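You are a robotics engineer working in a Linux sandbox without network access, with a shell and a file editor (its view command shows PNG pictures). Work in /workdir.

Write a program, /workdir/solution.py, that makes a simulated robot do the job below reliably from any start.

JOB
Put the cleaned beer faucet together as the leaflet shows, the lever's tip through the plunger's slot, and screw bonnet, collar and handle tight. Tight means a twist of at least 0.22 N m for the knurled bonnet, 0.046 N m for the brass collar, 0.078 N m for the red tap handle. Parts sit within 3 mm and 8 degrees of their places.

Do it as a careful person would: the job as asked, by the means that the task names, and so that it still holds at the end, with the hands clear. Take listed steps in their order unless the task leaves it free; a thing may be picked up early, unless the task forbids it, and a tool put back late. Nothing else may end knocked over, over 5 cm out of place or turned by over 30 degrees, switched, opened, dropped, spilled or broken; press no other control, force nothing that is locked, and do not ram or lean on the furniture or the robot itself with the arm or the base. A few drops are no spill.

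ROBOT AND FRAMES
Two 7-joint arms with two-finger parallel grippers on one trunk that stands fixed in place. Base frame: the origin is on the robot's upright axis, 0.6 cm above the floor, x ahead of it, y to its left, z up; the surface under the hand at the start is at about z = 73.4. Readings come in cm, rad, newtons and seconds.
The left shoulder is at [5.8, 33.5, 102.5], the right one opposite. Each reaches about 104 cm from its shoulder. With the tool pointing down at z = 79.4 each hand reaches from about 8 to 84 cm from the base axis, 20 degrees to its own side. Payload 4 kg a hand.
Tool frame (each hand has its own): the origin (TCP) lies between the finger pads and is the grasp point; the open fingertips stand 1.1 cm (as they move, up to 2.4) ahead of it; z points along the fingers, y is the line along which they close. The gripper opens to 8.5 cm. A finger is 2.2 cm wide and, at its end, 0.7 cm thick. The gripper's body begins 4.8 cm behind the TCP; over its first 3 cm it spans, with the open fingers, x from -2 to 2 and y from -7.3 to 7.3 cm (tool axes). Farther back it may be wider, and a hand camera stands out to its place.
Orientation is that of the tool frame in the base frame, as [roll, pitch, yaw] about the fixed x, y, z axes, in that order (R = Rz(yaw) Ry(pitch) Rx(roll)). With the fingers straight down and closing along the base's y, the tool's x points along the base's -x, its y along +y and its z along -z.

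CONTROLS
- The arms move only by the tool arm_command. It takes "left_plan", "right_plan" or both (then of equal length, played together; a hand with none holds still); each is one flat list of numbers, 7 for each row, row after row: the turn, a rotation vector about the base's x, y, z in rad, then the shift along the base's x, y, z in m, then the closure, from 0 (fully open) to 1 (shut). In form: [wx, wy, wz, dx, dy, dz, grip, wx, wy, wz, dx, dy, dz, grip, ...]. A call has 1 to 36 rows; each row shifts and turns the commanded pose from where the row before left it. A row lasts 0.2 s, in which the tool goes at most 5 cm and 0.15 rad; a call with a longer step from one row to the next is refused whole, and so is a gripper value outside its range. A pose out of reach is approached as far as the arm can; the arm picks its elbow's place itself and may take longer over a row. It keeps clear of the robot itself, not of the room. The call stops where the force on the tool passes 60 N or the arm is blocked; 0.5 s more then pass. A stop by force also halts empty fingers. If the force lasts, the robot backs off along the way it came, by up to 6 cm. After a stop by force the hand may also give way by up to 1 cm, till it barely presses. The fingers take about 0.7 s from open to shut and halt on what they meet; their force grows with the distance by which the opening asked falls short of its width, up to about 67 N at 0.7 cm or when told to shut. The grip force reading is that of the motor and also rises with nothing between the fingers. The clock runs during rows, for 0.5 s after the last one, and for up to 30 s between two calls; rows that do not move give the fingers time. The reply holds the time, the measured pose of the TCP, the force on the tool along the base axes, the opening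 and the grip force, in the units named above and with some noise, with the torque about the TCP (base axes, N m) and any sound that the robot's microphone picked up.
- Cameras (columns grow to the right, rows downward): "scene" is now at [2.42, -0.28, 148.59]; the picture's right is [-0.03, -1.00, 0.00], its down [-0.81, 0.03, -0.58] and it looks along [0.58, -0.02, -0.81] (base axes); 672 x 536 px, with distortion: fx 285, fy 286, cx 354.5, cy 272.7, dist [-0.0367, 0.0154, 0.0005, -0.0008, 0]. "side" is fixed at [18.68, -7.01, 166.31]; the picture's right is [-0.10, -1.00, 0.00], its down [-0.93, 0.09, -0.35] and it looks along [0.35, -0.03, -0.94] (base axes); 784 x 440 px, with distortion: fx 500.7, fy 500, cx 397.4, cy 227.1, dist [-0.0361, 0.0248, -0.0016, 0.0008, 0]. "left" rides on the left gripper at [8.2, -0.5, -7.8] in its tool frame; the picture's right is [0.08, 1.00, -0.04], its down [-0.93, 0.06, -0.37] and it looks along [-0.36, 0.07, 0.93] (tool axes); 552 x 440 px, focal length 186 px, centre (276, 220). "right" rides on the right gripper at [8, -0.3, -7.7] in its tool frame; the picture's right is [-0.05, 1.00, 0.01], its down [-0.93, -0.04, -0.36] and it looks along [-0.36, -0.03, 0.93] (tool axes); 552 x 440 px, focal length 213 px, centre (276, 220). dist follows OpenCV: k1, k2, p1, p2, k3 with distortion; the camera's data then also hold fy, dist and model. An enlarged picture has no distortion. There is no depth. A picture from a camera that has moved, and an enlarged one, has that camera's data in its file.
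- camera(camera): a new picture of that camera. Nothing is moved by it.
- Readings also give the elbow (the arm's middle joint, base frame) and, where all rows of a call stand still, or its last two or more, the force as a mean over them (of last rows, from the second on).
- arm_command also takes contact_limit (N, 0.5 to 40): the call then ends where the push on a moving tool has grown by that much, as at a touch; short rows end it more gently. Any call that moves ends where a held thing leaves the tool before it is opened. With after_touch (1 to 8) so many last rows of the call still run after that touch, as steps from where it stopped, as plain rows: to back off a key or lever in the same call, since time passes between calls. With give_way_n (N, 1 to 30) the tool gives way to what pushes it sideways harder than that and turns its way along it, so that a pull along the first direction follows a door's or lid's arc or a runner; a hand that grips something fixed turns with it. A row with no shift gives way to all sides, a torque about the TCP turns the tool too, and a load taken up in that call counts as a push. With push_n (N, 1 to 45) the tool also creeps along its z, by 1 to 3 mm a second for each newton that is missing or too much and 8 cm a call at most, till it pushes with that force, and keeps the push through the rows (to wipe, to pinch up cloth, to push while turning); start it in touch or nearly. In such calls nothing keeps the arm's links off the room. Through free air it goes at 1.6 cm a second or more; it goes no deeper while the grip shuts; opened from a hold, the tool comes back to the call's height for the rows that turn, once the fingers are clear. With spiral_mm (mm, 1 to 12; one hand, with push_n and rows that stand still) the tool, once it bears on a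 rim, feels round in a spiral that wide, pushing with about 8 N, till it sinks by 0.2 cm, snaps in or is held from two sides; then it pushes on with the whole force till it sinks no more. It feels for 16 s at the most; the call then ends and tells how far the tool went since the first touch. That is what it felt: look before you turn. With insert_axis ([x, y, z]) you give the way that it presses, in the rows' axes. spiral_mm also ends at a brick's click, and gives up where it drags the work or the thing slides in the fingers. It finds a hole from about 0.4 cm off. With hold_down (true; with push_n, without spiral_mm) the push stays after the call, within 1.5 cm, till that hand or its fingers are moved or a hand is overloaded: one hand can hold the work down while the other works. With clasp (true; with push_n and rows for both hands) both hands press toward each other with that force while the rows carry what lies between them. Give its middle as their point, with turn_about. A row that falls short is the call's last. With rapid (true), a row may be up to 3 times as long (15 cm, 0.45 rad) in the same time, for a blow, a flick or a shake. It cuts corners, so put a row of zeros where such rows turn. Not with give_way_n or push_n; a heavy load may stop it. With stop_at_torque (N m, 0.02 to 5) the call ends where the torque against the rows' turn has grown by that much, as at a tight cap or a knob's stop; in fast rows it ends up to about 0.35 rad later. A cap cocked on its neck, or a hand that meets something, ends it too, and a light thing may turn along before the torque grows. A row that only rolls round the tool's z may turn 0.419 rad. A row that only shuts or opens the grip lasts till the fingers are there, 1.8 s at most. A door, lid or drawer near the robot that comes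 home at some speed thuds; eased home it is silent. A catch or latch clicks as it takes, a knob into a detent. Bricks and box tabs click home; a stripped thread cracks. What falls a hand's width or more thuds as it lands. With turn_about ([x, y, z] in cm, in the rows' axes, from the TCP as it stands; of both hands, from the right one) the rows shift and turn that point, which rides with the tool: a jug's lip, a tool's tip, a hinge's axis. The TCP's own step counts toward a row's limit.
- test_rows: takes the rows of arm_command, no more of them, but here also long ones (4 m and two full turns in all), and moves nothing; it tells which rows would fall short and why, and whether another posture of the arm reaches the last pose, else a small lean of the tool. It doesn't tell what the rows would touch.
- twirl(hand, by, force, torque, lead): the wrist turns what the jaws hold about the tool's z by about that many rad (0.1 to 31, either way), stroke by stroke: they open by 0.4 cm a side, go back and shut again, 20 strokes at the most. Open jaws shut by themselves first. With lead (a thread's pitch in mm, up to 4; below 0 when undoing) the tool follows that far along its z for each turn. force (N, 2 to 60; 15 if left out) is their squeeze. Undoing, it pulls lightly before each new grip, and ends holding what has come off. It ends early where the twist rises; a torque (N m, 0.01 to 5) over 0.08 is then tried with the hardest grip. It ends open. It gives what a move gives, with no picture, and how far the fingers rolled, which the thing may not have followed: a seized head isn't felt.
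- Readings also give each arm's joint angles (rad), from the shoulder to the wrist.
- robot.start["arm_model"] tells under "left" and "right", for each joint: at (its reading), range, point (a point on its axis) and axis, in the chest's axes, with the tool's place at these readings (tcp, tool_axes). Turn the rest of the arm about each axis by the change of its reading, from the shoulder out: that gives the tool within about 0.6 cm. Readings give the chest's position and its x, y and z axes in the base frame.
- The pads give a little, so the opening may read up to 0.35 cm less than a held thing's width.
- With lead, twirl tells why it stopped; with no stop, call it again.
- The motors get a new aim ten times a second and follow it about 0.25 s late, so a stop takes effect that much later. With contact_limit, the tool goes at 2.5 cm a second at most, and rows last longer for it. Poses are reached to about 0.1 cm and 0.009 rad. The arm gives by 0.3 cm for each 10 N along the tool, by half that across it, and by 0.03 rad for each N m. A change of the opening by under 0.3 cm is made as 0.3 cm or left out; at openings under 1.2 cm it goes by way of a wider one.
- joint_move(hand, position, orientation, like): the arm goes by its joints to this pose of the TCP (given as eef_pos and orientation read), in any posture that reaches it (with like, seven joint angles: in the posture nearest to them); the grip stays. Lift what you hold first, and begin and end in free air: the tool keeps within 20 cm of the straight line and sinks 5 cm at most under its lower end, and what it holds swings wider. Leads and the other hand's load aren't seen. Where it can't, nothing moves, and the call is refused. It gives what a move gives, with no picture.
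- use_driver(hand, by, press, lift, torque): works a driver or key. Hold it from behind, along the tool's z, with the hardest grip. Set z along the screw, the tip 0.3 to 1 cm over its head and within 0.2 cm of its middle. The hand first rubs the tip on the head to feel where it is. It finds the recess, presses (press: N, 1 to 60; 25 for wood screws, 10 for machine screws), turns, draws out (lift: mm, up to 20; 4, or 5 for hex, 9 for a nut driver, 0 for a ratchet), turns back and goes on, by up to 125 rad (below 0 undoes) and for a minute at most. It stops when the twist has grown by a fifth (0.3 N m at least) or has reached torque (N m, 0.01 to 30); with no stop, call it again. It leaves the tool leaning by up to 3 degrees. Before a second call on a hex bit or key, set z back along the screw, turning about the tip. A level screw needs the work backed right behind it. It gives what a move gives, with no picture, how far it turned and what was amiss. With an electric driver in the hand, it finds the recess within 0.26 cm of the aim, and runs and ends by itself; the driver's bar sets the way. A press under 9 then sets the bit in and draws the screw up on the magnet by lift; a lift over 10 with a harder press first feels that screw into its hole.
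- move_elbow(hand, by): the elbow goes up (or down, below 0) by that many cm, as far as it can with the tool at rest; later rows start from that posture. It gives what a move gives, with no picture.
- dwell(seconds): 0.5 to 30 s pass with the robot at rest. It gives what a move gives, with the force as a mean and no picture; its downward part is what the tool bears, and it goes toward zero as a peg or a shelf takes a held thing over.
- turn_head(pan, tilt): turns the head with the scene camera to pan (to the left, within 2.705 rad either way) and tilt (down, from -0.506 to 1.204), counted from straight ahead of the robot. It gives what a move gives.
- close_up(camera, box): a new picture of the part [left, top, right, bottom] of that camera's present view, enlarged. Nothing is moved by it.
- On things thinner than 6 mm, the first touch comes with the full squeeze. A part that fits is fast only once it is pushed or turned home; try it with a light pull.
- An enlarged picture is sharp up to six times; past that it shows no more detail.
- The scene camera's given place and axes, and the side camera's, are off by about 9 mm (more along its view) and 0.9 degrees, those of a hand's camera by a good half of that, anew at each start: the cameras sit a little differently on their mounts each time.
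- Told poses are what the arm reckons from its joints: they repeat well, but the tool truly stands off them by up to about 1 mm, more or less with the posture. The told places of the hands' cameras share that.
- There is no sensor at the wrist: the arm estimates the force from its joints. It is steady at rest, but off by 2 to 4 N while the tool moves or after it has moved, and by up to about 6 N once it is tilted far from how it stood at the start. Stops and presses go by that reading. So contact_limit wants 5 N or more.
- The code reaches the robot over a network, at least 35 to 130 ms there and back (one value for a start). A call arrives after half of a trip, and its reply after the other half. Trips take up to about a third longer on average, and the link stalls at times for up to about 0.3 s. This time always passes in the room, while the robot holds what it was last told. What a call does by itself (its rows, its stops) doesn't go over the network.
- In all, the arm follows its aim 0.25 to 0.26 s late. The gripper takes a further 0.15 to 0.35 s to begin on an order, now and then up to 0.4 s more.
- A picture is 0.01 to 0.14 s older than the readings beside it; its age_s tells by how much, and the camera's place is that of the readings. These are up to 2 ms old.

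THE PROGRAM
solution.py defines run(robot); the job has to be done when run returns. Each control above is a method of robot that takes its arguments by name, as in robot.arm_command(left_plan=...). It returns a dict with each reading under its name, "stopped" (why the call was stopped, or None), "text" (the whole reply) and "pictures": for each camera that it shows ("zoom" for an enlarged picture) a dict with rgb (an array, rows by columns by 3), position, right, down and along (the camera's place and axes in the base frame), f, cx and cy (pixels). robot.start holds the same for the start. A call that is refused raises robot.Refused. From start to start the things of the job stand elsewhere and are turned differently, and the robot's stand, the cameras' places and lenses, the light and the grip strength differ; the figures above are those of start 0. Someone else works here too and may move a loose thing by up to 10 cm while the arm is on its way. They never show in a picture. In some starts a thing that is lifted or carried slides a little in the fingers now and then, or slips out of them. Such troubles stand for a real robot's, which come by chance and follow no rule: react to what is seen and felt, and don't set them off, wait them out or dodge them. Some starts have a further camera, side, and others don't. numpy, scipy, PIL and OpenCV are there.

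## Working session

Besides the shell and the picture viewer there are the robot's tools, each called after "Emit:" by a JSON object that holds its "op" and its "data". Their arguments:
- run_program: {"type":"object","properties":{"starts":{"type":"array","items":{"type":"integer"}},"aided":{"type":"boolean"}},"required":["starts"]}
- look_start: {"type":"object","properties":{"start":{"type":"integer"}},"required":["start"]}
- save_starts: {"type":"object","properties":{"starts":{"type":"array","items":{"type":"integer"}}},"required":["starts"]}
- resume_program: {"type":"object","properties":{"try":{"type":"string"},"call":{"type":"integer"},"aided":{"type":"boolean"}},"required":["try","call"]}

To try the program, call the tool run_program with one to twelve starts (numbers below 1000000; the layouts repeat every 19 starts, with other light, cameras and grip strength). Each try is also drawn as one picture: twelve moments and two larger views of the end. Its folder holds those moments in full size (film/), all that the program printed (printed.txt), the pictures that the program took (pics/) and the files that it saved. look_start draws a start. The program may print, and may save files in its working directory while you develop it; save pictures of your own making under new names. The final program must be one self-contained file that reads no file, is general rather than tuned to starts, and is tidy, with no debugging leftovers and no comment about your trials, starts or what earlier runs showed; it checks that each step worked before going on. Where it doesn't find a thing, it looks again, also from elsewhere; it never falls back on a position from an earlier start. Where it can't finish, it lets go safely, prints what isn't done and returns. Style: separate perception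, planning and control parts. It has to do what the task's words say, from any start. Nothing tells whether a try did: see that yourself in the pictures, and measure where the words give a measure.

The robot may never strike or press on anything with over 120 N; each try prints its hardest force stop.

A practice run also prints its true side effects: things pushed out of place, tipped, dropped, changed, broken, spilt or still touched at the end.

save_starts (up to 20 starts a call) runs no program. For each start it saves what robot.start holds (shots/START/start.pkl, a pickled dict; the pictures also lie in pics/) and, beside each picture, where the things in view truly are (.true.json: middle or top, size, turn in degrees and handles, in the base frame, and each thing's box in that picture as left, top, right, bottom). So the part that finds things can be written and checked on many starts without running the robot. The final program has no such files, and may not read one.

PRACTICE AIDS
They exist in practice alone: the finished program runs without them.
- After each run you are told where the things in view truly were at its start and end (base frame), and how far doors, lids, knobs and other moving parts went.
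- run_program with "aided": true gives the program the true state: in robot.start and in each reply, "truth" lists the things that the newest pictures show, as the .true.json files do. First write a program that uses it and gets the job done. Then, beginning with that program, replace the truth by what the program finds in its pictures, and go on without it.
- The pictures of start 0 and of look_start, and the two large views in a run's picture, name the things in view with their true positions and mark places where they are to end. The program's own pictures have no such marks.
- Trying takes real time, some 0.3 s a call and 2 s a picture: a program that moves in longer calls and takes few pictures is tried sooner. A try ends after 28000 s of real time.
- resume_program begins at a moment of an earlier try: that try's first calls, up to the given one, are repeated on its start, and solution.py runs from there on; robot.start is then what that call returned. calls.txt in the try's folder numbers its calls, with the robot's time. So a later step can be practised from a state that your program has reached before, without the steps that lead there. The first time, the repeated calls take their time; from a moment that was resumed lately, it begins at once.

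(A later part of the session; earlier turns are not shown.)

```bash
cd /workdir; ls; wc -l src/*.py; cat dev/mk.sh; cat dev/strip.py; cat dev/e14.py; cat dev/hooks.py
```

```text
__pycache__
dev
layouts.txt
log.txt
pics
runs
shots
solution.py
src
src_old
start0
tmp
    68 src/a_head.py
   215 src/b_solids.py
   165 src/c_kit.py
   133 src/d_view.py
    96 src/e_fit.py
    88 src/f_search.py
   376 src/g_bench.py
   354 src/h_plan.py
   235 src/k_arm.py
   460 src/m_job.py
  2190 total
#!/bin/bash
cd /workdir; cat src/[a-z]_*.py dev/hooks.py "$@" > solution.py; python3 -m py_compile solution.py; date
import glob,re
s=''.join(open(f).read() for f in sorted(glob.glob('/workdir/src/[a-z]_*.py')))
s=''.join(l for l in s.splitlines(True) if not l.rstrip().endswith('# DEV'))
s=re.sub(r'\n        view = View\(picture, self.mount\)\n        return view\n','\n        return View(picture, self.mount)\n',s)
open('/workdir/solution.py','w').write(s.rstrip()+'\n')
_run=run
def run(robot):
    try: truth_in(robot.start); _run(robot)
    except Exception: print(traceback.format_exc()[-700:])
    finally: dump()

import pickle, time, traceback
np.set_printoptions(precision=3, suppress=True, linewidth=260)
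_LOG=open('log.txt','w'); _print=print
def print(*a): _print(*a,file=_LOG,flush=True); _print(*a)
def note(*a): _print('   ',*a,file=_LOG,flush=True)
KEPT=[]; TAG=['']; TRUTH={}; NCALL=[0]
SKIP=('t:','left_','right_','chest','head pan','left joints','right joints')
def truth_in(r):
    for t in r.get('truth',[]) or []: TRUTH[t['name']]=t
def trace(arm, r, a):
    truth_in(r)
    extra=' | '.join(l for l in r['text'].split('\n') if not l.startswith(SKIP))
    opts={k:(np.round(v,3).tolist() if not isinstance(v,(str,bool)) else v) for k,v in a.items() if not k.endswith('_plan') and k!='hand'}
    plan=a.get(arm.side+'_plan'); d=''
    if plan: P=np.reshape(plan,(-1,7)); d='n%d d%s'%(len(P),np.round(P[:,3:6].sum(0)*100,2))
    s=arm._split(arm.pose,np.pi-arm.joints[6])
    _print(f"  [{r['t']:.1f}] {arm.side[0]} {d} {opts or ''} p{np.round(arm.position,2)} lean{np.round(s[:2],3)} yaw{s[3]:.3f} f{np.round(arm.force,1)} w{arm.width} g{r[arm.side+'_gripper_force']} {'J'+str(np.round(arm.joints,1)) if not plan or len(P)>9 else ''} {extra}",file=_LOG,flush=True)
def keep(arm, view, picture):
    d={k:v for k,v in picture.items() if k!='rgb'}
    KEPT.append(dict(pic=d,tag=TAG[0],side=arm.side if arm else 'scene',p=arm.position if arm else None,R=arm.axes if arm else None,w=arm.width if arm else None,hand=(view.hand.position,view.hand.axes) if arm else None,e=view.mount.error.copy(),truth=dict(TRUTH),state=snapshot()))
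    view.number=len(KEPT)-1; note('view',view.number,arm.side if arm else 'head')
JOB=[None]
def pack(b): return (b.position.tolist(),b.axes.tolist(),float(b.scale))
def snapshot():
    j=JOB[0]
    if not j or not j.bench: return None
    b=j.bench
    return dict(faucet=pack(b.faucet),table=float(b.table),stands={k:pack(v) for k,v in b.stands.items()},loose={k.name:pack(v) for k,v in b.parts.items()},fitted=[k.name for k in b.fitted],mounts=[a.mount.error.tolist() for a in j.arms]+[j.head.mount.error.tolist()],held=pack(j.held) if getattr(j,'held',None) else None)
def dump(): pickle.dump(KEPT,open('kept.pkl','wb')); note('cpu',time.process_time())
def tag(t): TAG[0]=t; _print('##',t,'cpu %.0f'%time.process_time(),file=_LOG,flush=True)
def show(name,b):
    t=TRUTH.get(name); P={p.name:p for p in PARTS}.get(name)
    err=' ERR%s'%np.round(b.at(Z*P.height/2)-t['centre'],2) if t and P else ''
    note('FIT',name,b.position,'x',np.round(b.axes[:,0],2),'z',b.axis,'s%.3f sup%.2f'%(b.scale,b.support),*[np.round(x,2) for x in getattr(b,'detail',())],err); return b
def true(name):
    t=TRUTH.get(name); note('TRUE',name,t and (t['centre'],t['yaw'],t['tilt'],t['foot_top_z'])); return t

_look=Arm.look
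def look(self,point,span):
    cu=self.robot.close_up
    class R:
        def close_up(_,**k): r=cu(**k); truth_in(r); return r
    robot,self.robot=self.robot,R()
    try: return _look(self,point,span)
    finally: self.robot=robot
Arm.look=look

def twisted(arm,part,torque):
    if TRUTH:
        arm.look(arm.position-5*Z,7); y=lambda n:TRUTH[n]['yaw']
        note('TWIST',part.name,'%.2f'%torque,'rel %d'%((y(part.name)-y('ball lever'))%360),'dy%d pt%d'%((y('ball lever')-y('valve plunger')+90)%180-90,TRUTH['valve plunger']['tilt']))
```

```bash
cd /workdir; cat src/m_job.py
```

```text
# ======================================================================================
# Control: the job
# ======================================================================================

class Assembly:
    TABLE = 73.4  # about where the table is, until the faucet is measured
    TRIES = 10    # for each part

    def __init__(self, robot):
        self.head = Head(robot)
        self.arms = [Arm(robot, side) for side in ("left", "right")]
        self.arm = None    # the arm at work
        self.held = None   # the part in its fingers, in the tool's frame
        self.gap = None    # how wide they stood before they closed
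        self.bench = self.pan = self.first_views = self.first_places = None
        self.grasps, self.finds = [], []  # what has been tried for the present part
        self.pushed_home = None           # the part that was last felt to reach its seat

    def fit(self, part):
        """Put a part on and screw it down; after a setback, look anew and try again."""
        self.grasps, self.finds = [], []
        for attempt in range(self.TRIES):
            try:
                if attempt or part not in self.bench.parts:
                    self.recover(part)
                if part not in self.bench.fitted:
                    self.pick(part)
                    self.insert(part)
                if part.torque:
                    self.tighten(part)
                return
            except Setback as why:
                print(f"Setback with the {part.name}: {why}.")
        raise Setback(f"the {part.name} didn't go on in {self.TRIES} tries")

    # ---- getting about

    def park(self, *arms):
        for arm in arms or self.arms:
            if not arm.parked:
                if self.bench:
                    arm.go(overhead(arm, arm.pose, self.bench.ceiling()), rest=0)
                arm.park()

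    def travel(self, arm, hand, gap):
        """Take an empty hand, opened so wide, over everything to above the pose."""
        self.park(*(other for other in self.arms if other is not arm))
        self.arm, ceiling = arm, self.bench.ceiling()
        self.gap = arm.opening = gap
        arm.go(overhead(arm, arm.pose, ceiling), overhead(arm, hand, ceiling))

    def carry(self, hand):
        """Take the held part to above the pose, gently and low, so that it can't fall far."""
        arm = self.arm
        way = low_way(arm.way_to(pose(level(hand.position) + Z * arm.position[2], hand.axes)),
                      hand.position[2], self.held, arm, self.bench)
        arm.go(*way, step=1.6)

    # ---- looking round

    def table_views(self):
        return [self.head.look(turn(Z * self.pan) @ [59, y, self.TABLE], 23) for y in (30, 0, -30)]

    def survey(self):
        """Find the faucet, set the three cameras right, and find the parts."""
        self.park()
        for self.pan in (0.0, -0.35, 0.35):
            tag("survey")  # DEV
            self.head.turn(self.pan)
            self.first_views = self.table_views()
            rough = spot_faucet(self.first_views, self.TABLE)
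            close_view = self.head.look(rough.middle, 10)
            rough = size_up(rough, close_view)
            show("rough", rough)  # DEV
            if rough.support > Bench.FOUND:
                self.bench = Bench(rough)
                faucet = self.look_closer(rough)
                show("faucet", faucet)  # DEV
                if faucet.support > Bench.FOUND:
                    register(close_view, rough, faucet)
                    self.bench = Bench(faucet)
                    self.take_stock(self.first_views)
                    self.first_places = dict(self.bench.parts)
                    return
        raise Setback("the faucet isn't to be seen")

    def look_closer(self, faucet):
        far, near = sorted(self.arms, key=lambda arm: -length(faucet.position - arm.shoulder))
        self.calibrate(far, faucet)
        self.park()
        self.calibrate(near, faucet)
        near.opening, views = near.OPEN, []
        tag("faucet")  # DEV
        for offset in ((-7, 0, 10), (0, -6 * near.sign, 10), (3, 3 * near.sign, 10)):
            near.go(within_reach(near, pose(faucet.position + offset, pointing_down(1.6 * near.sign))))
            views.append(near.look(faucet.position - 3 * Z, 7.5))
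        self.park()
        return measure_faucet(faucet, views)

    def calibrate(self, arm, faucet):
        """Let a hand's camera look at its own fingers, with the table as a background."""
        tag("fingers")  # DEV
        for ahead, aside, yaw in ((-10, 12, 1.2), (-4, 6, 2.0), (-12, 0, 1.6)):
            arm.go(within_reach(arm, pose(faucet.position + [ahead, aside * arm.sign, 13],
                                          pointing_down(yaw * arm.sign))))
            arm.mount, views = Mount(), []
            for opening, sides in ((arm.OPEN, (-1, 1)), (2.0, (0,))):
                arm.jaws(opening)
                for side in sides:
                    pad = arm.pose.at([0.3, side * (opening / 2 + 0.3), fingertip_reach(opening) - 2])
                    views.append((arm.width, arm.look(pad, 2.5)))
            if calibrate(arm.mount, views) > Bench.SURE:
                note("mount", arm.side, arm.mount.error)  # DEV
                return
        raise Setback(f"the {arm.side} camera doesn't make out its fingers")

    def take_stock(self, views):
        """Find the stands, and on them the parts that are not on the faucet."""
        bench = self.bench
        tag("stock")  # DEV
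        bench.find_stands(views, self.head.look(bench.faucet.position + 22 * X, 38))
        bench.parts = {part: body for part, body in bench.parts.items() if part in bench.fitted}
        for name, reach in (("board", 11), ("rest", 4)):
            if name in bench.stands:
                view = self.head.look(bench.stands[name].position + 2 * Z, 11)
                bench.follow_stand(name, view)
                bench.find_parts(name, view, reach)

    # ---- after a setback

    def recover(self, part):
        """Get the hand free, and know again where the part is."""
        tag("recover " + part.name)  # DEV
        if self.free_hand(part):
            return
        last, faucet = self.bench.parts.get(part), self.bench.faucet
        if last and length(level(last.middle - faucet.position)) < 8:
            for _ in self.hover(faucet.position + [(0, 0, 0), (-6, 0, 0)]):
                if self.inspect(part) is not None:
                    return
        self.search_for(part)

    def free_hand(self, part):
        """Let go of whatever is in the fingers; tells whether the part was set down on the table."""
        if self.held and self.arm.holds and not self.bench.engages(part, self.held.riding(self.arm)):
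            self.put_down(part)
            return True
        if self.arm and not self.arm.parked:
            self.let_go(part)
        return False

    def put_down(self, part):
        arm, bench = self.arm, self.bench
        place = plan_placing(arm, part, self.held, bench, ON_TABLE)
        if not place:
            place = self.held.riding(pose(free_spot(bench, part), pointing_down(1.6 * arm.sign)))
            place = place.moved(Z * (bench.table - place.skin[:, 2].min()))
        hand = carrier(self.held, place)
        self.carry(hand.moved(1.5 * Z))
        arm.go(hand.moved(1.5 * Z), contact_limit=15)
        arm.play([hand.moved(-0.5 * Z)], step=0.2, contact_limit=7)
        self.let_go(part)
        bench.parts[part] = place

    def hover(self, points):
        """Bring a hand over each of the points in turn, where there is room."""
        for point in points:
            look = plan_look(self.arms, point, self.bench)
            if look:
                self.travel(*look, 4.0)
                yield self.arm

    def search_for(self, part):
        """Look for a part all over the table.

        A find counts less if it led to nothing before, or if the table looks as ever there
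        although the part has left its first place.
        """
        def changed(body):
            return has_changed(body, self.first_views, views, bench.bodies(but=part))

        bench, first, best = self.bench, self.first_places.get(part), None
        self.park()
        views = self.table_views()
        self.take_stock(views)
        left = [first] if first and changed(first) else []
        for found in filter(None, self.sightings(part, views)):
            found.support *= 0.7 ** sum(length(found.middle - other.middle) < 0.7 for other in self.finds + left)
            if left:
                found.support *= {True: 1, None: 0.8, False: 0.5}[changed(found)]
            best = best_of([best, found])
            if best.support > bench.CERTAIN:
                break
        if not best:
            raise Setback(f"the {part.name} isn't to be seen")
        show(part.name, best); true(part.name)  # DEV
        bench.parts[part] = best
        self.finds.append(best)

    def sightings(self, part, views):
        """Finds of a part: on its stand, where the table has changed, behind things, anywhere."""
        bench = self.bench
        yield bench.parts.pop(part, None)
        tag("search " + part.name)  # DEV
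        for place in changes(self.first_views, views, bench.table + 0.5)[:10]:
            yield bench.find(part, self.head.look(place, 8), place, 6)
        foot = bench.faucet.at(-Z * FAUCET_HEIGHT)
        for place in (foot, *(stand.position for stand in bench.stands.values() if stand.solids is not LEAFLET)):
            for arm in self.hover(place + [(6, 7, 0), (6, -7, 0)]):
                yield bench.find(part, arm.look(place, 12), place, 12)
        self.park()
        for place in foot + grid(18, (18, 36, 0)):
            yield bench.find(part, self.head.look(place, 11), place, 10)

    # ---- taking a part

    def approach(self, part):
        """Go over the part and look at it, until it is where it was expected; gives the grasp."""
        bench, failed = self.bench, list(self.grasps)
        for _ in range(4):
            planned = bench.parts[part]
            arm, grasp = plan_pick(self.arms, part, bench, failed)
            self.grasps.append(grasp.hand)
            self.travel(arm, backed_off(grasp.hand), grasp.width + SPARE)
            bench.follow_parts(part, arm.look(planned.middle, 8))
            if much_the_same(bench.parts[part], planned):
                hand = following(grasp, planned, bench.parts[part])
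                arm.go(within_reach(arm, backed_off(hand)), contact_limit=12)
                bench.pinpoint(part, arm.look(bench.parts[part].middle, 1.5 + planned.extent))
                hand = following(grasp, planned, bench.parts[part])
                if much_the_same(bench.parts[part], planned) and reaches(arm, hand):
                    return replace(grasp, hand=hand)
        raise Setback("it doesn't keep still")

    def pick(self, part):
        """Take the part and draw it clear of what it rests on."""
        tag("pick " + part.name)  # DEV
        grasp = self.approach(part)
        self.finds, self.pushed_home = [], None
        arm, bench, body = self.arm, self.bench, self.bench.parts[part]
        hand = grasp.hand.moved(-0.3 * grasp.low * grasp.hand.axis)
        arm.go(backed_off(hand, LIFT - 1), hand, step=0.5, contact_limit=10)
        arm.settle(np.zeros(3), hand.position)
        if grasp.low:
            arm.touch_down()
        held = body.seen_from(arm)
        arm.jaws(max(grasp.width - part.squeeze, 0), on_ground=grasp.low)
        true(part.name)  # DEV
        if not -0.2 < arm.width - grasp.width < 0.25:
            raise Setback(f"the jaws closed to {arm.width:.1f} cm, not to {grasp.width:.1f}")
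        self.held = held.moved(-Y * held.at(Z * grasp.hold)[1])
        del bench.parts[part]
        if bench.engages(part, body):
            self.draw_out(part)
        else:
            arm.go(within_reach(arm, arm.aim.moved(Z * (1.2 if grasp.low else 2.4))), step=0.5, contact_limit=20)

    def draw_out(self, part):
        arm, clear = self.arm, self.bench.goal(part, part.mouth + 1)
        way = -clear.axis * self.held.riding(arm).seen_from(clear).position[2]
        arm.go(arm.pose.moved(way), step=0.5, contact_limit=20)

    # ---- putting it on

    def line_up(self, part):
        """Bring the held part before its seat and look at both; gives the seat and the entry point."""
        arm, bench = self.arm, self.bench
        for _ in range(3):
            seat = plan_placing(arm, part, self.held, bench, ON_FAUCET)
            if not seat:
                raise Setback("it can't be put on as it is held")
            spin = seat.seen_from(bench.goal(part, 0)).axes
            waiting = bench.goal(part, part.mouth + part.stand_off, spin)
            hand, middle = carrier(self.held, waiting), bench.goal(part, part.mouth / 2).position
            self.carry(min((hand.moved(side * 4 * level(hand.axes[:, 1]) + Z) for side in (-1, 1)),
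                           key=lambda hand: length(wrist(arm, hand))))
            views = [arm.look(middle, 4.2)]
            arm.go(within_reach(arm, hand))
            views.append(arm.look(middle, 4.2))
            self.check_grip(part)
            true(part.name); show(part.name, self.held.riding(arm))  # DEV
            for view in views:
                view.load = self.held.riding(view.hand)
            bench.follow_faucet(views)
            if angle_of(self.held.riding(arm), waiting) < (0.15 if part is PLUNGER else 0.1):
                entry = bench.stem_top(views) if part.mouth == STEM_TOP else bench.goal(part, part.mouth).position
                return bench.goal(part, release_point(part, self.held), spin), entry
        raise Setback("it keeps sliding in the fingers")

    def check_grip(self, part):
        """See how the part lies in the fingers; a long one may have swung out of a close picture."""
        arm, expected = self.arm, self.held.riding(self.arm)
        if not arm.holds:
            raise Setback("it has left the fingers")
        view = arm.look_at(expected)
        found = in_hand(part, self.held, view)
        if found.support < Bench.SURE and part.long:
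            wide_view = arm.look(expected.at(Z * part.hold), part.height + 1)
            other = in_hand(part, self.held, wide_view)
            if other.support > found.support and angle_of(other, found) > 0.15:
                found, view = other, wide_view
        self.held = slot_turned(found, view.from_tool(), 0.08) if part is PLUNGER else found

    def slide_in(self, part):
        """Push the held part on until it bears; gives by how much it stays short of its seat."""
        arm = self.arm
        seat, entry = self.line_up(part)
        home = carrier(self.held, seat)
        before = home.moved(entry - seat.position + 0.4 * seat.axis)
        arm.go(before, contact_limit=12)
        arm.settle(self.held.position, before.at(self.held.position))
        home = home.moved(arm.aim.position - before.position)
        beyond = np.linspace(0, 0.9, 10) if release_point(part, self.held) == part.seat else [0]
        self.push(arm.aim.moved(-0.6 * seat.axis), *(home.moved(-depth * seat.axis) for depth in beyond))
        guided = self.short_of(seat) > part.leeway and arm.feel_in(-seat.axis)
        if part is LEVER and self.short_of(seat) > part.leeway:
            self.find_slot(seat)
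        return self.short_of(seat) - (0.25 if guided and part.torque else 0)

    def insert(self, part):
        """Slide the held part home, let go of it, and see that it sits there.

        A threaded part that twice stops only just short has met its thread early.
        """
        tag("insert " + part.name)  # DEV
        for last_try in (False, True):
            short = self.slide_in(part)
            went_past = short < -0.65
            if short < part.leeway + (0.15 if last_try and part.torque else 0) and not went_past:
                break
            if went_past or not last_try:
                self.draw_out(part)
        else:
            raise Setback("it doesn't go home")
        self.pushed_home = part
        if part is LEVER:
            self.square_up()
        self.let_go(part)
        self.inspect(part)
        if part not in self.bench.fitted:
            raise Setback("it isn't seen to sit right")

    def push(self, *stations):
        self.arm.play(stations, step=0.3, rest=2, contact_limit=8)
        if not self.arm.holds:
            raise Setback("it has left the fingers")

    def short_of(self, seat):
        """How far the held part still has to go."""
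        note("at", self.held.riding(self.arm).seen_from(seat).position)  # DEV
        return self.held.riding(self.arm).seen_from(seat).position[2]

    def turned(self, lever, angle):
        """The hand's pose that turns the held lever about its axis; None if it can't get there."""
        hand = carrier(self.held, lever.moved(spin=angle * lever.axis))
        cost = strain(self.arm, hand) + Surroundings(self.bench, but=LEVER).crowding(hand, self.arm.width)
        return hand if cost < np.inf else None

    def find_slot(self, seat):
        """Turn the lever in the neck, step by step, until its blade goes through the plunger's slot."""
        arm, lever = self.arm, self.held.riding(self.arm)
        if not self.bench.engages(LEVER, lever):
            return
        if not held_lengthwise(self.held):
            raise Setback("it has to be taken anew from above")
        steps = 0
        for end in (2, -9, 13):
            while steps != end and (hand := self.turned(lever, 0.25 * (steps + np.sign(end)))):
                steps += np.sign(end)
                arm.play([arm.aim.moved(0.3 * Z), hand.moved(0.3 * Z)])
                self.push(hand.moved(Z * (seat.position[2] - lever.position[2] - 0.2)))
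                if self.short_of(seat) < LEVER.leeway:
                    return

    def square_up(self):
        """Turn the lever until it slips in the pads, which sets the slot upright, and half its play back."""
        lever = self.held.riding(self.arm.aim)
        for sign in (1, -1):
            *forth, back = (self.turned(lever, sign * share * BLADE_PLAY) for share in (0.7, 1.4, 2.1, 1.3))
            if all(forth) and back:
                self.arm.play(forth)
                self.arm.play([back])
                return

    def let_go(self, part):
        """Open the jaws and draw the hand back."""
        arm, bench = self.arm, self.bench
        if self.held:
            bench.parts[part], self.held = self.held.riding(arm), None
        arm.jaws(self.gap)
        back = bench.goal(part, 0).axis * (part is PLUNGER and length(arm.position - bench.faucet.position) < 7)
        arm.go(within_reach(arm, backed_off(arm.pose).moved(back)), step=1.5)

    def inspect(self, part):
        """Look how far along its way in a part sits."""
        view = self.arm.look(self.bench.goal(part, 3).position, 4.5)
        true(part.name)  # DEV
        return self.bench.review(part, view, part is self.pushed_home)

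    # ---- screwing it down

    def tighten(self, part):
        """Screw a part down until it binds, and draw it tight.

        One that seems to bind before it is home is undone and screwed down once more.
        """
        bench = self.bench
        tag("tighten " + part.name)  # DEV
        arm, spin = plan_twirl(self.arms, part, bench)
        self.travel(arm, twirling_pose(part, bench, part.seat, spin), part.width * bench.scale + SPARE)
        binds, undone = 0, False
        for _ in range(8):
            along = self.inspect(part)
            if part not in bench.fitted:
                raise Setback("it isn't seen on its thread")
            hand = twirling_pose(part, bench, max(along, part.tight), spin)
            arm.go(hand, step=0.5, contact_limit=10)
            arm.settle(np.zeros(3), hand.position)
            home = undone or along < part.tight + 0.2
            if binds and home and self.draw_tight(part):
                self.let_go(part)
                return
            if binds > 1 and not home:
                arm.twirl(-9, 0.9)
                arm.jaws(self.gap)
                undone = True
            binds = binds + 1 if arm.twirl(31, min(part.firm, 0.45)) else 0
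        raise Setback("it doesn't screw down")

    def draw_tight(self, part):
        """Turn the part on in small steps until it is firm, or the pads slip; tells whether it is amply tight."""
        torque = 0.0
        for _ in range(6):
            torque = max(torque, self.arm.twist(0.02 + 0.16 * part.firm))
            twisted(self.arm, part, torque)  # DEV
            if torque > part.firm:
                break
        print(f"The {part.name} stands {torque:.2f} N m.")
        return torque > 1.5 * part.torque


def run(robot):
    job, done = Assembly(robot), []
    JOB[0] = job  # DEV
    part = PARTS[0]
    try:
        job.survey()
        for part in PARTS:
            job.fit(part)
            done.append(part)
        print("The faucet is together; bonnet, collar and handle are tight.")
    except Setback as why:
        print(f"Stopped: {why}. Not done: {', '.join(left.name for left in PARTS if left not in done)}.")
    finally:
        try:
            if part not in done:
                job.free_hand(part)
            job.park()
        except Setback as why:
            print(f"The hands couldn't be taken away: {why}.")
```

```bash
cd /workdir; cat src/k_arm.py
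```

```text
# ======================================================================================
# Control: the arms and the cameras
# ======================================================================================

def lens_of(picture):
    return picture["f"], np.array([picture["cx"], picture["cy"]]), np.array(np.shape(picture["rgb"])[1::-1])


def zoom_box(lens, seen, span):
    """The part of a camera's view that holds `span` cm round a point given in its axes."""
    f, centre, size = lens
    middle = centre + f * seen[:2] / seen[2]
    zoom = np.clip(size[1] * seen[2] ** 2 / (2 * span * f * length(seen)), 1.05, 6)
    half = size / zoom / 2
    middle = np.clip(middle, half, size - half)
    return [float(v) for v in (*(middle - half), *(middle + half))]


class Head:
    """The scene camera on the head."""

    def __init__(self, robot):
        self.robot, self.mount, self.picture = robot, Mount(), None

    def turn(self, pan):
        self.robot.turn_head(pan=pan, tilt=0.9)
        self.picture = self.robot.camera(camera="scene")["pictures"]["scene"]

    def look(self, point, span):
        """An enlarged picture that shows at least `span` cm round the point."""
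        eye, axes = View(self.picture, Mount()).pose()
        box = zoom_box(lens_of(self.picture), (point - eye) @ axes, span)
        picture = self.robot.close_up(camera="scene", box=box)["pictures"]["zoom"]
        view = View(picture, self.mount)
        keep(None, view, picture)  # DEV
        return view


class Arm:
    """One arm with its gripper and its camera."""

    OPEN = 8.5
    EASY_POSTURE = [-0.6, 0.35, 0.0, 1.65, 0.0, 1.15, 1.55]
    STEP = 0.1  # the arm takes up its aim in steps of this length

    def __init__(self, robot, side):
        self.robot, self.side = robot, side
        self.sign = 1 if side == "left" else -1
        self.shoulder = np.array(robot.start["chest position"]) + [5.8, 33.5 * self.sign, 0]
        self.mount, self.camera_seats = Mount(), []
        self._read(robot.start)
        self.aim, self.opening = self.pose, min(self.width, self.OPEN)
        picture = robot.start["pictures"].get(side) or robot.camera(camera=side)["pictures"][side]
        self.lens = lens_of(picture)
        self._view(picture)

    # ---- readings

    @property
    def pose(self):
        return pose(self.position, self.axes)

    @property
    def holds(self):
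        """Whether something keeps the jaws from closing as far as they were told."""
        return self.width > self.opening + 0.2

    @property
    def parked(self):
        return self.position[1] * self.sign > 56 and self.position[2] > 98

    def _read(self, reply):
        def reading(name):
            return np.array(reply[f"{self.side}_{name}"], float)

        self.position, self.width = reading("eef_pos"), float(reading("width"))
        self.axes = Rotation.from_euler("xyz", reading("orientation")).as_matrix()
        self.force = reading("mean force" if f"{self.side}_mean force" in reply else "force")  # DEV
        self.moment, self.joints = reading("moment"), reading("joint angles")

    def _call(self, control, **arguments):
        try:
            reply = control(**arguments)
        except self.robot.Refused as why:
            raise Setback(f"the robot refused: {why}") from None
        self._read(reply)
        trace(self, reply, arguments)  # DEV
        return reply

    # ---- camera

    def _view(self, picture):
        view = View(picture, self.mount)
        self.camera_seats.append(self.axes.T @ np.c_[view.told_axes, view.told_position - self.position])
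        seat = np.median(self.camera_seats, axis=0)
        self.camera = pose(seat[:, 3], Rotation.from_matrix(seat[:, :3]).as_matrix())
        hand = carrier(self.camera, pose(view.told_position, view.told_axes))
        view.hand = Body(gripper(round(self.width, 1)), hand.position, hand.axes)
        keep(self, view, picture)  # DEV
        return view

    def look(self, point, span):
        """An enlarged picture that shows at least `span` cm round the point."""
        seen = (self.camera.riding(self).local(point) - self.mount.error[:3]) @ turn(self.mount.error[3:])
        reply = self.robot.close_up(camera=self.side, box=zoom_box(self.lens, seen, span))
        return self._view(reply["pictures"]["zoom"])

    def look_at(self, body):
        """An enlarged picture of a whole body."""
        eye, sights = self.camera.riding(self).position, body.skin
        middle = unit(unit(sights - eye).min(axis=0) + unit(sights - eye).max(axis=0))
        return self.look(eye + 10 * middle, 0.9 + 10 * np.linalg.norm(unit(sights - eye) - middle, axis=1).max())

    # ---- moves

    def _split(self, hand, roll):
        """An orientation as a lean off the vertical and a yaw, with the wrist rolled about so far."""
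        lean = turn_between(-Z, hand.axis)
        about = heading(wrist(self, hand)) + self.sign * roll
        return np.r_[turn_vector(lean), about + wrapped(heading(-(lean.T @ hand.axes)[:, 0]) - about)]

    def way_to(self, *stations, step=1.5):
        """Poses, a row apart, from the aim through the stations, never past the wrist's end stop."""
        way, start = [self.aim], self._split(self.aim, np.pi - self.joints[6])
        for station in stations:
            end, shift = self._split(station, 2.7), station.position - way[-1].position
            if abs(wrapped(end[3] - start[3])) < 0.2 and length(level(shift)) < 8:
                end[3] = start[3] + wrapped(end[3] - start[3])
            swing = length((end - start)[:3]) + abs(end[3] - start[3])
            count = int(np.ceil(max(length(shift) / step, swing / 0.14, 1) - 1e-6))
            way += [pose(position, turn(angles[:3]) @ pointing_down(angles[3])) for position, angles in
                    zip(np.linspace(way[-1].position, station.position, count + 1)[1:],
                        np.linspace(start, end, count + 1)[1:])]
            start = end
        return way

    def play(self, stations=(), step=4.0, rest=1, **options):
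        """Go through the stations and stand still for some rows; tells why it stopped early, if so."""
        way = self.way_to(*stations, step=step)
        rows = [np.r_[turn_vector(after.axes @ before.axes.T), (after.position - before.position) / 100]
                for before, after in zip(way, way[1:])] + [np.zeros(6)] * rest
        closure = np.clip(1 - self.opening / self.OPEN, 0, 1)
        for first in range(0, len(rows), 36):
            plan = [float(v) for row in rows[first:first + 36] for v in (*row, closure)]
            stopped = self._call(self.robot.arm_command, **{f"{self.side}_plan": plan}, **options)["stopped"]
            if stopped:
                self.aim = self.pose
                return stopped
        self.aim = stations[-1] if stations else self.aim
        return None

    def go(self, *stations, step=4.0, **options):
        """Go through stations in free air; an arm that gets stuck backs out the way it came."""
        way = self.way_to(*stations, step=step)
        for route in (stations, stations[-1:]):
            stopped = self.play(route, step, **options)
            if stopped:
                raise Setback(stopped)
            miss = self.aim.seen_from(self)
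            if length(miss.position) < 0.3 and length(turn_vector(miss.axes)) < 0.04:
                return
            self.aim = self.pose
        here = np.argmin([length(hand.position - self.position) + 20 * angle_of(hand, self) for hand in way])
        self.play(way[here::-1][1:4], step)
        raise Setback(f"the {self.side} hand fell short of its goal")

    def park(self):
        """Go aside, out of the way of the other arm and out of the head's sight, elbow up."""
        aside = pose([40, 58 * self.sign, 100], pointing_down(2.2 * self.sign))
        if abs(self.joints - self.EASY_POSTURE)[[2, 4]].max() < 0.8 and self.joints[1] > 0:
            self.go(aside)
            return
        for station in (None, aside, pose([32, 36 * self.sign, 104], aside.axes)):
            if station:
                self.play([station])
            try:
                self._call(self.robot.joint_move, hand=self.side, position=aside.position.tolist(),
                           orientation=Rotation.from_matrix(aside.axes).as_euler("xyz").tolist(),
                           like=self.EASY_POSTURE)
                return
            except Setback:
                continue
            finally:
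                self.aim = self.pose
        self.go(aside)

    def settle(self, point, target):
        """Bring a point that rides with the tool as close to its target as the arm's steps allow."""
        for _ in range(4):
            miss = target - self.pose.at(point)
            if abs(miss).max() < 0.6 * self.STEP:
                return
            slack = np.clip(self.aim.position - self.position, -0.7 * self.STEP, 0.7 * self.STEP)
            self.aim = pose(self.position + slack, self.aim.axes)
            steps = np.where(abs(miss) < 0.6 * self.STEP, 0, np.round(miss / self.STEP))
            self.go(pose(self.position + self.STEP * steps, self.aim.axes))

    def feel_in(self, direction):
        """Press lightly and feel round; tells whether the held part sank in or is held from two sides."""
        why = self.play(rest=3, push_n=8, spiral_mm=3, insert_axis=[float(v) for v in direction])
        self.aim = self.pose
        return "two sides" in (why or "")

    def touch_down(self):
        """Go on until the fingertips bear lightly on the ground."""
        self.play(rest=4, push_n=4)
        self.aim = pose(self.position, self.aim.axes)

    def jaws(self, opening, on_ground=False):
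        self.opening = opening
        if on_ground:
            self.touch_down()
        else:
            self.play(rest=3)

    def twirl(self, by, torque):
        """Screw what lies between the jaws; tells whether it has bound."""
        reply = self._call(self.robot.twirl, hand=self.side, by=by, force=15, torque=torque,
                           lead=float(np.copysign(1.5, by)))
        self.aim, self.opening = self.pose, self.width
        return bool(reply["stopped"])

    def twist(self, by):
        """Turn what lies between the jaws a little on, with the hardest grip; gives the torque that it stood.

        The arm's estimate is steady only at rest, so it is read before and after the jaws open.
        """
        opening = self.opening
        self.jaws(0)
        self.play([self.aim.moved(spin=by * self.aim.axis)], rest=2)
        loaded = self.moment
        self.jaws(opening)
        return float((self.moment - loaded) @ self.aim.axis)
```

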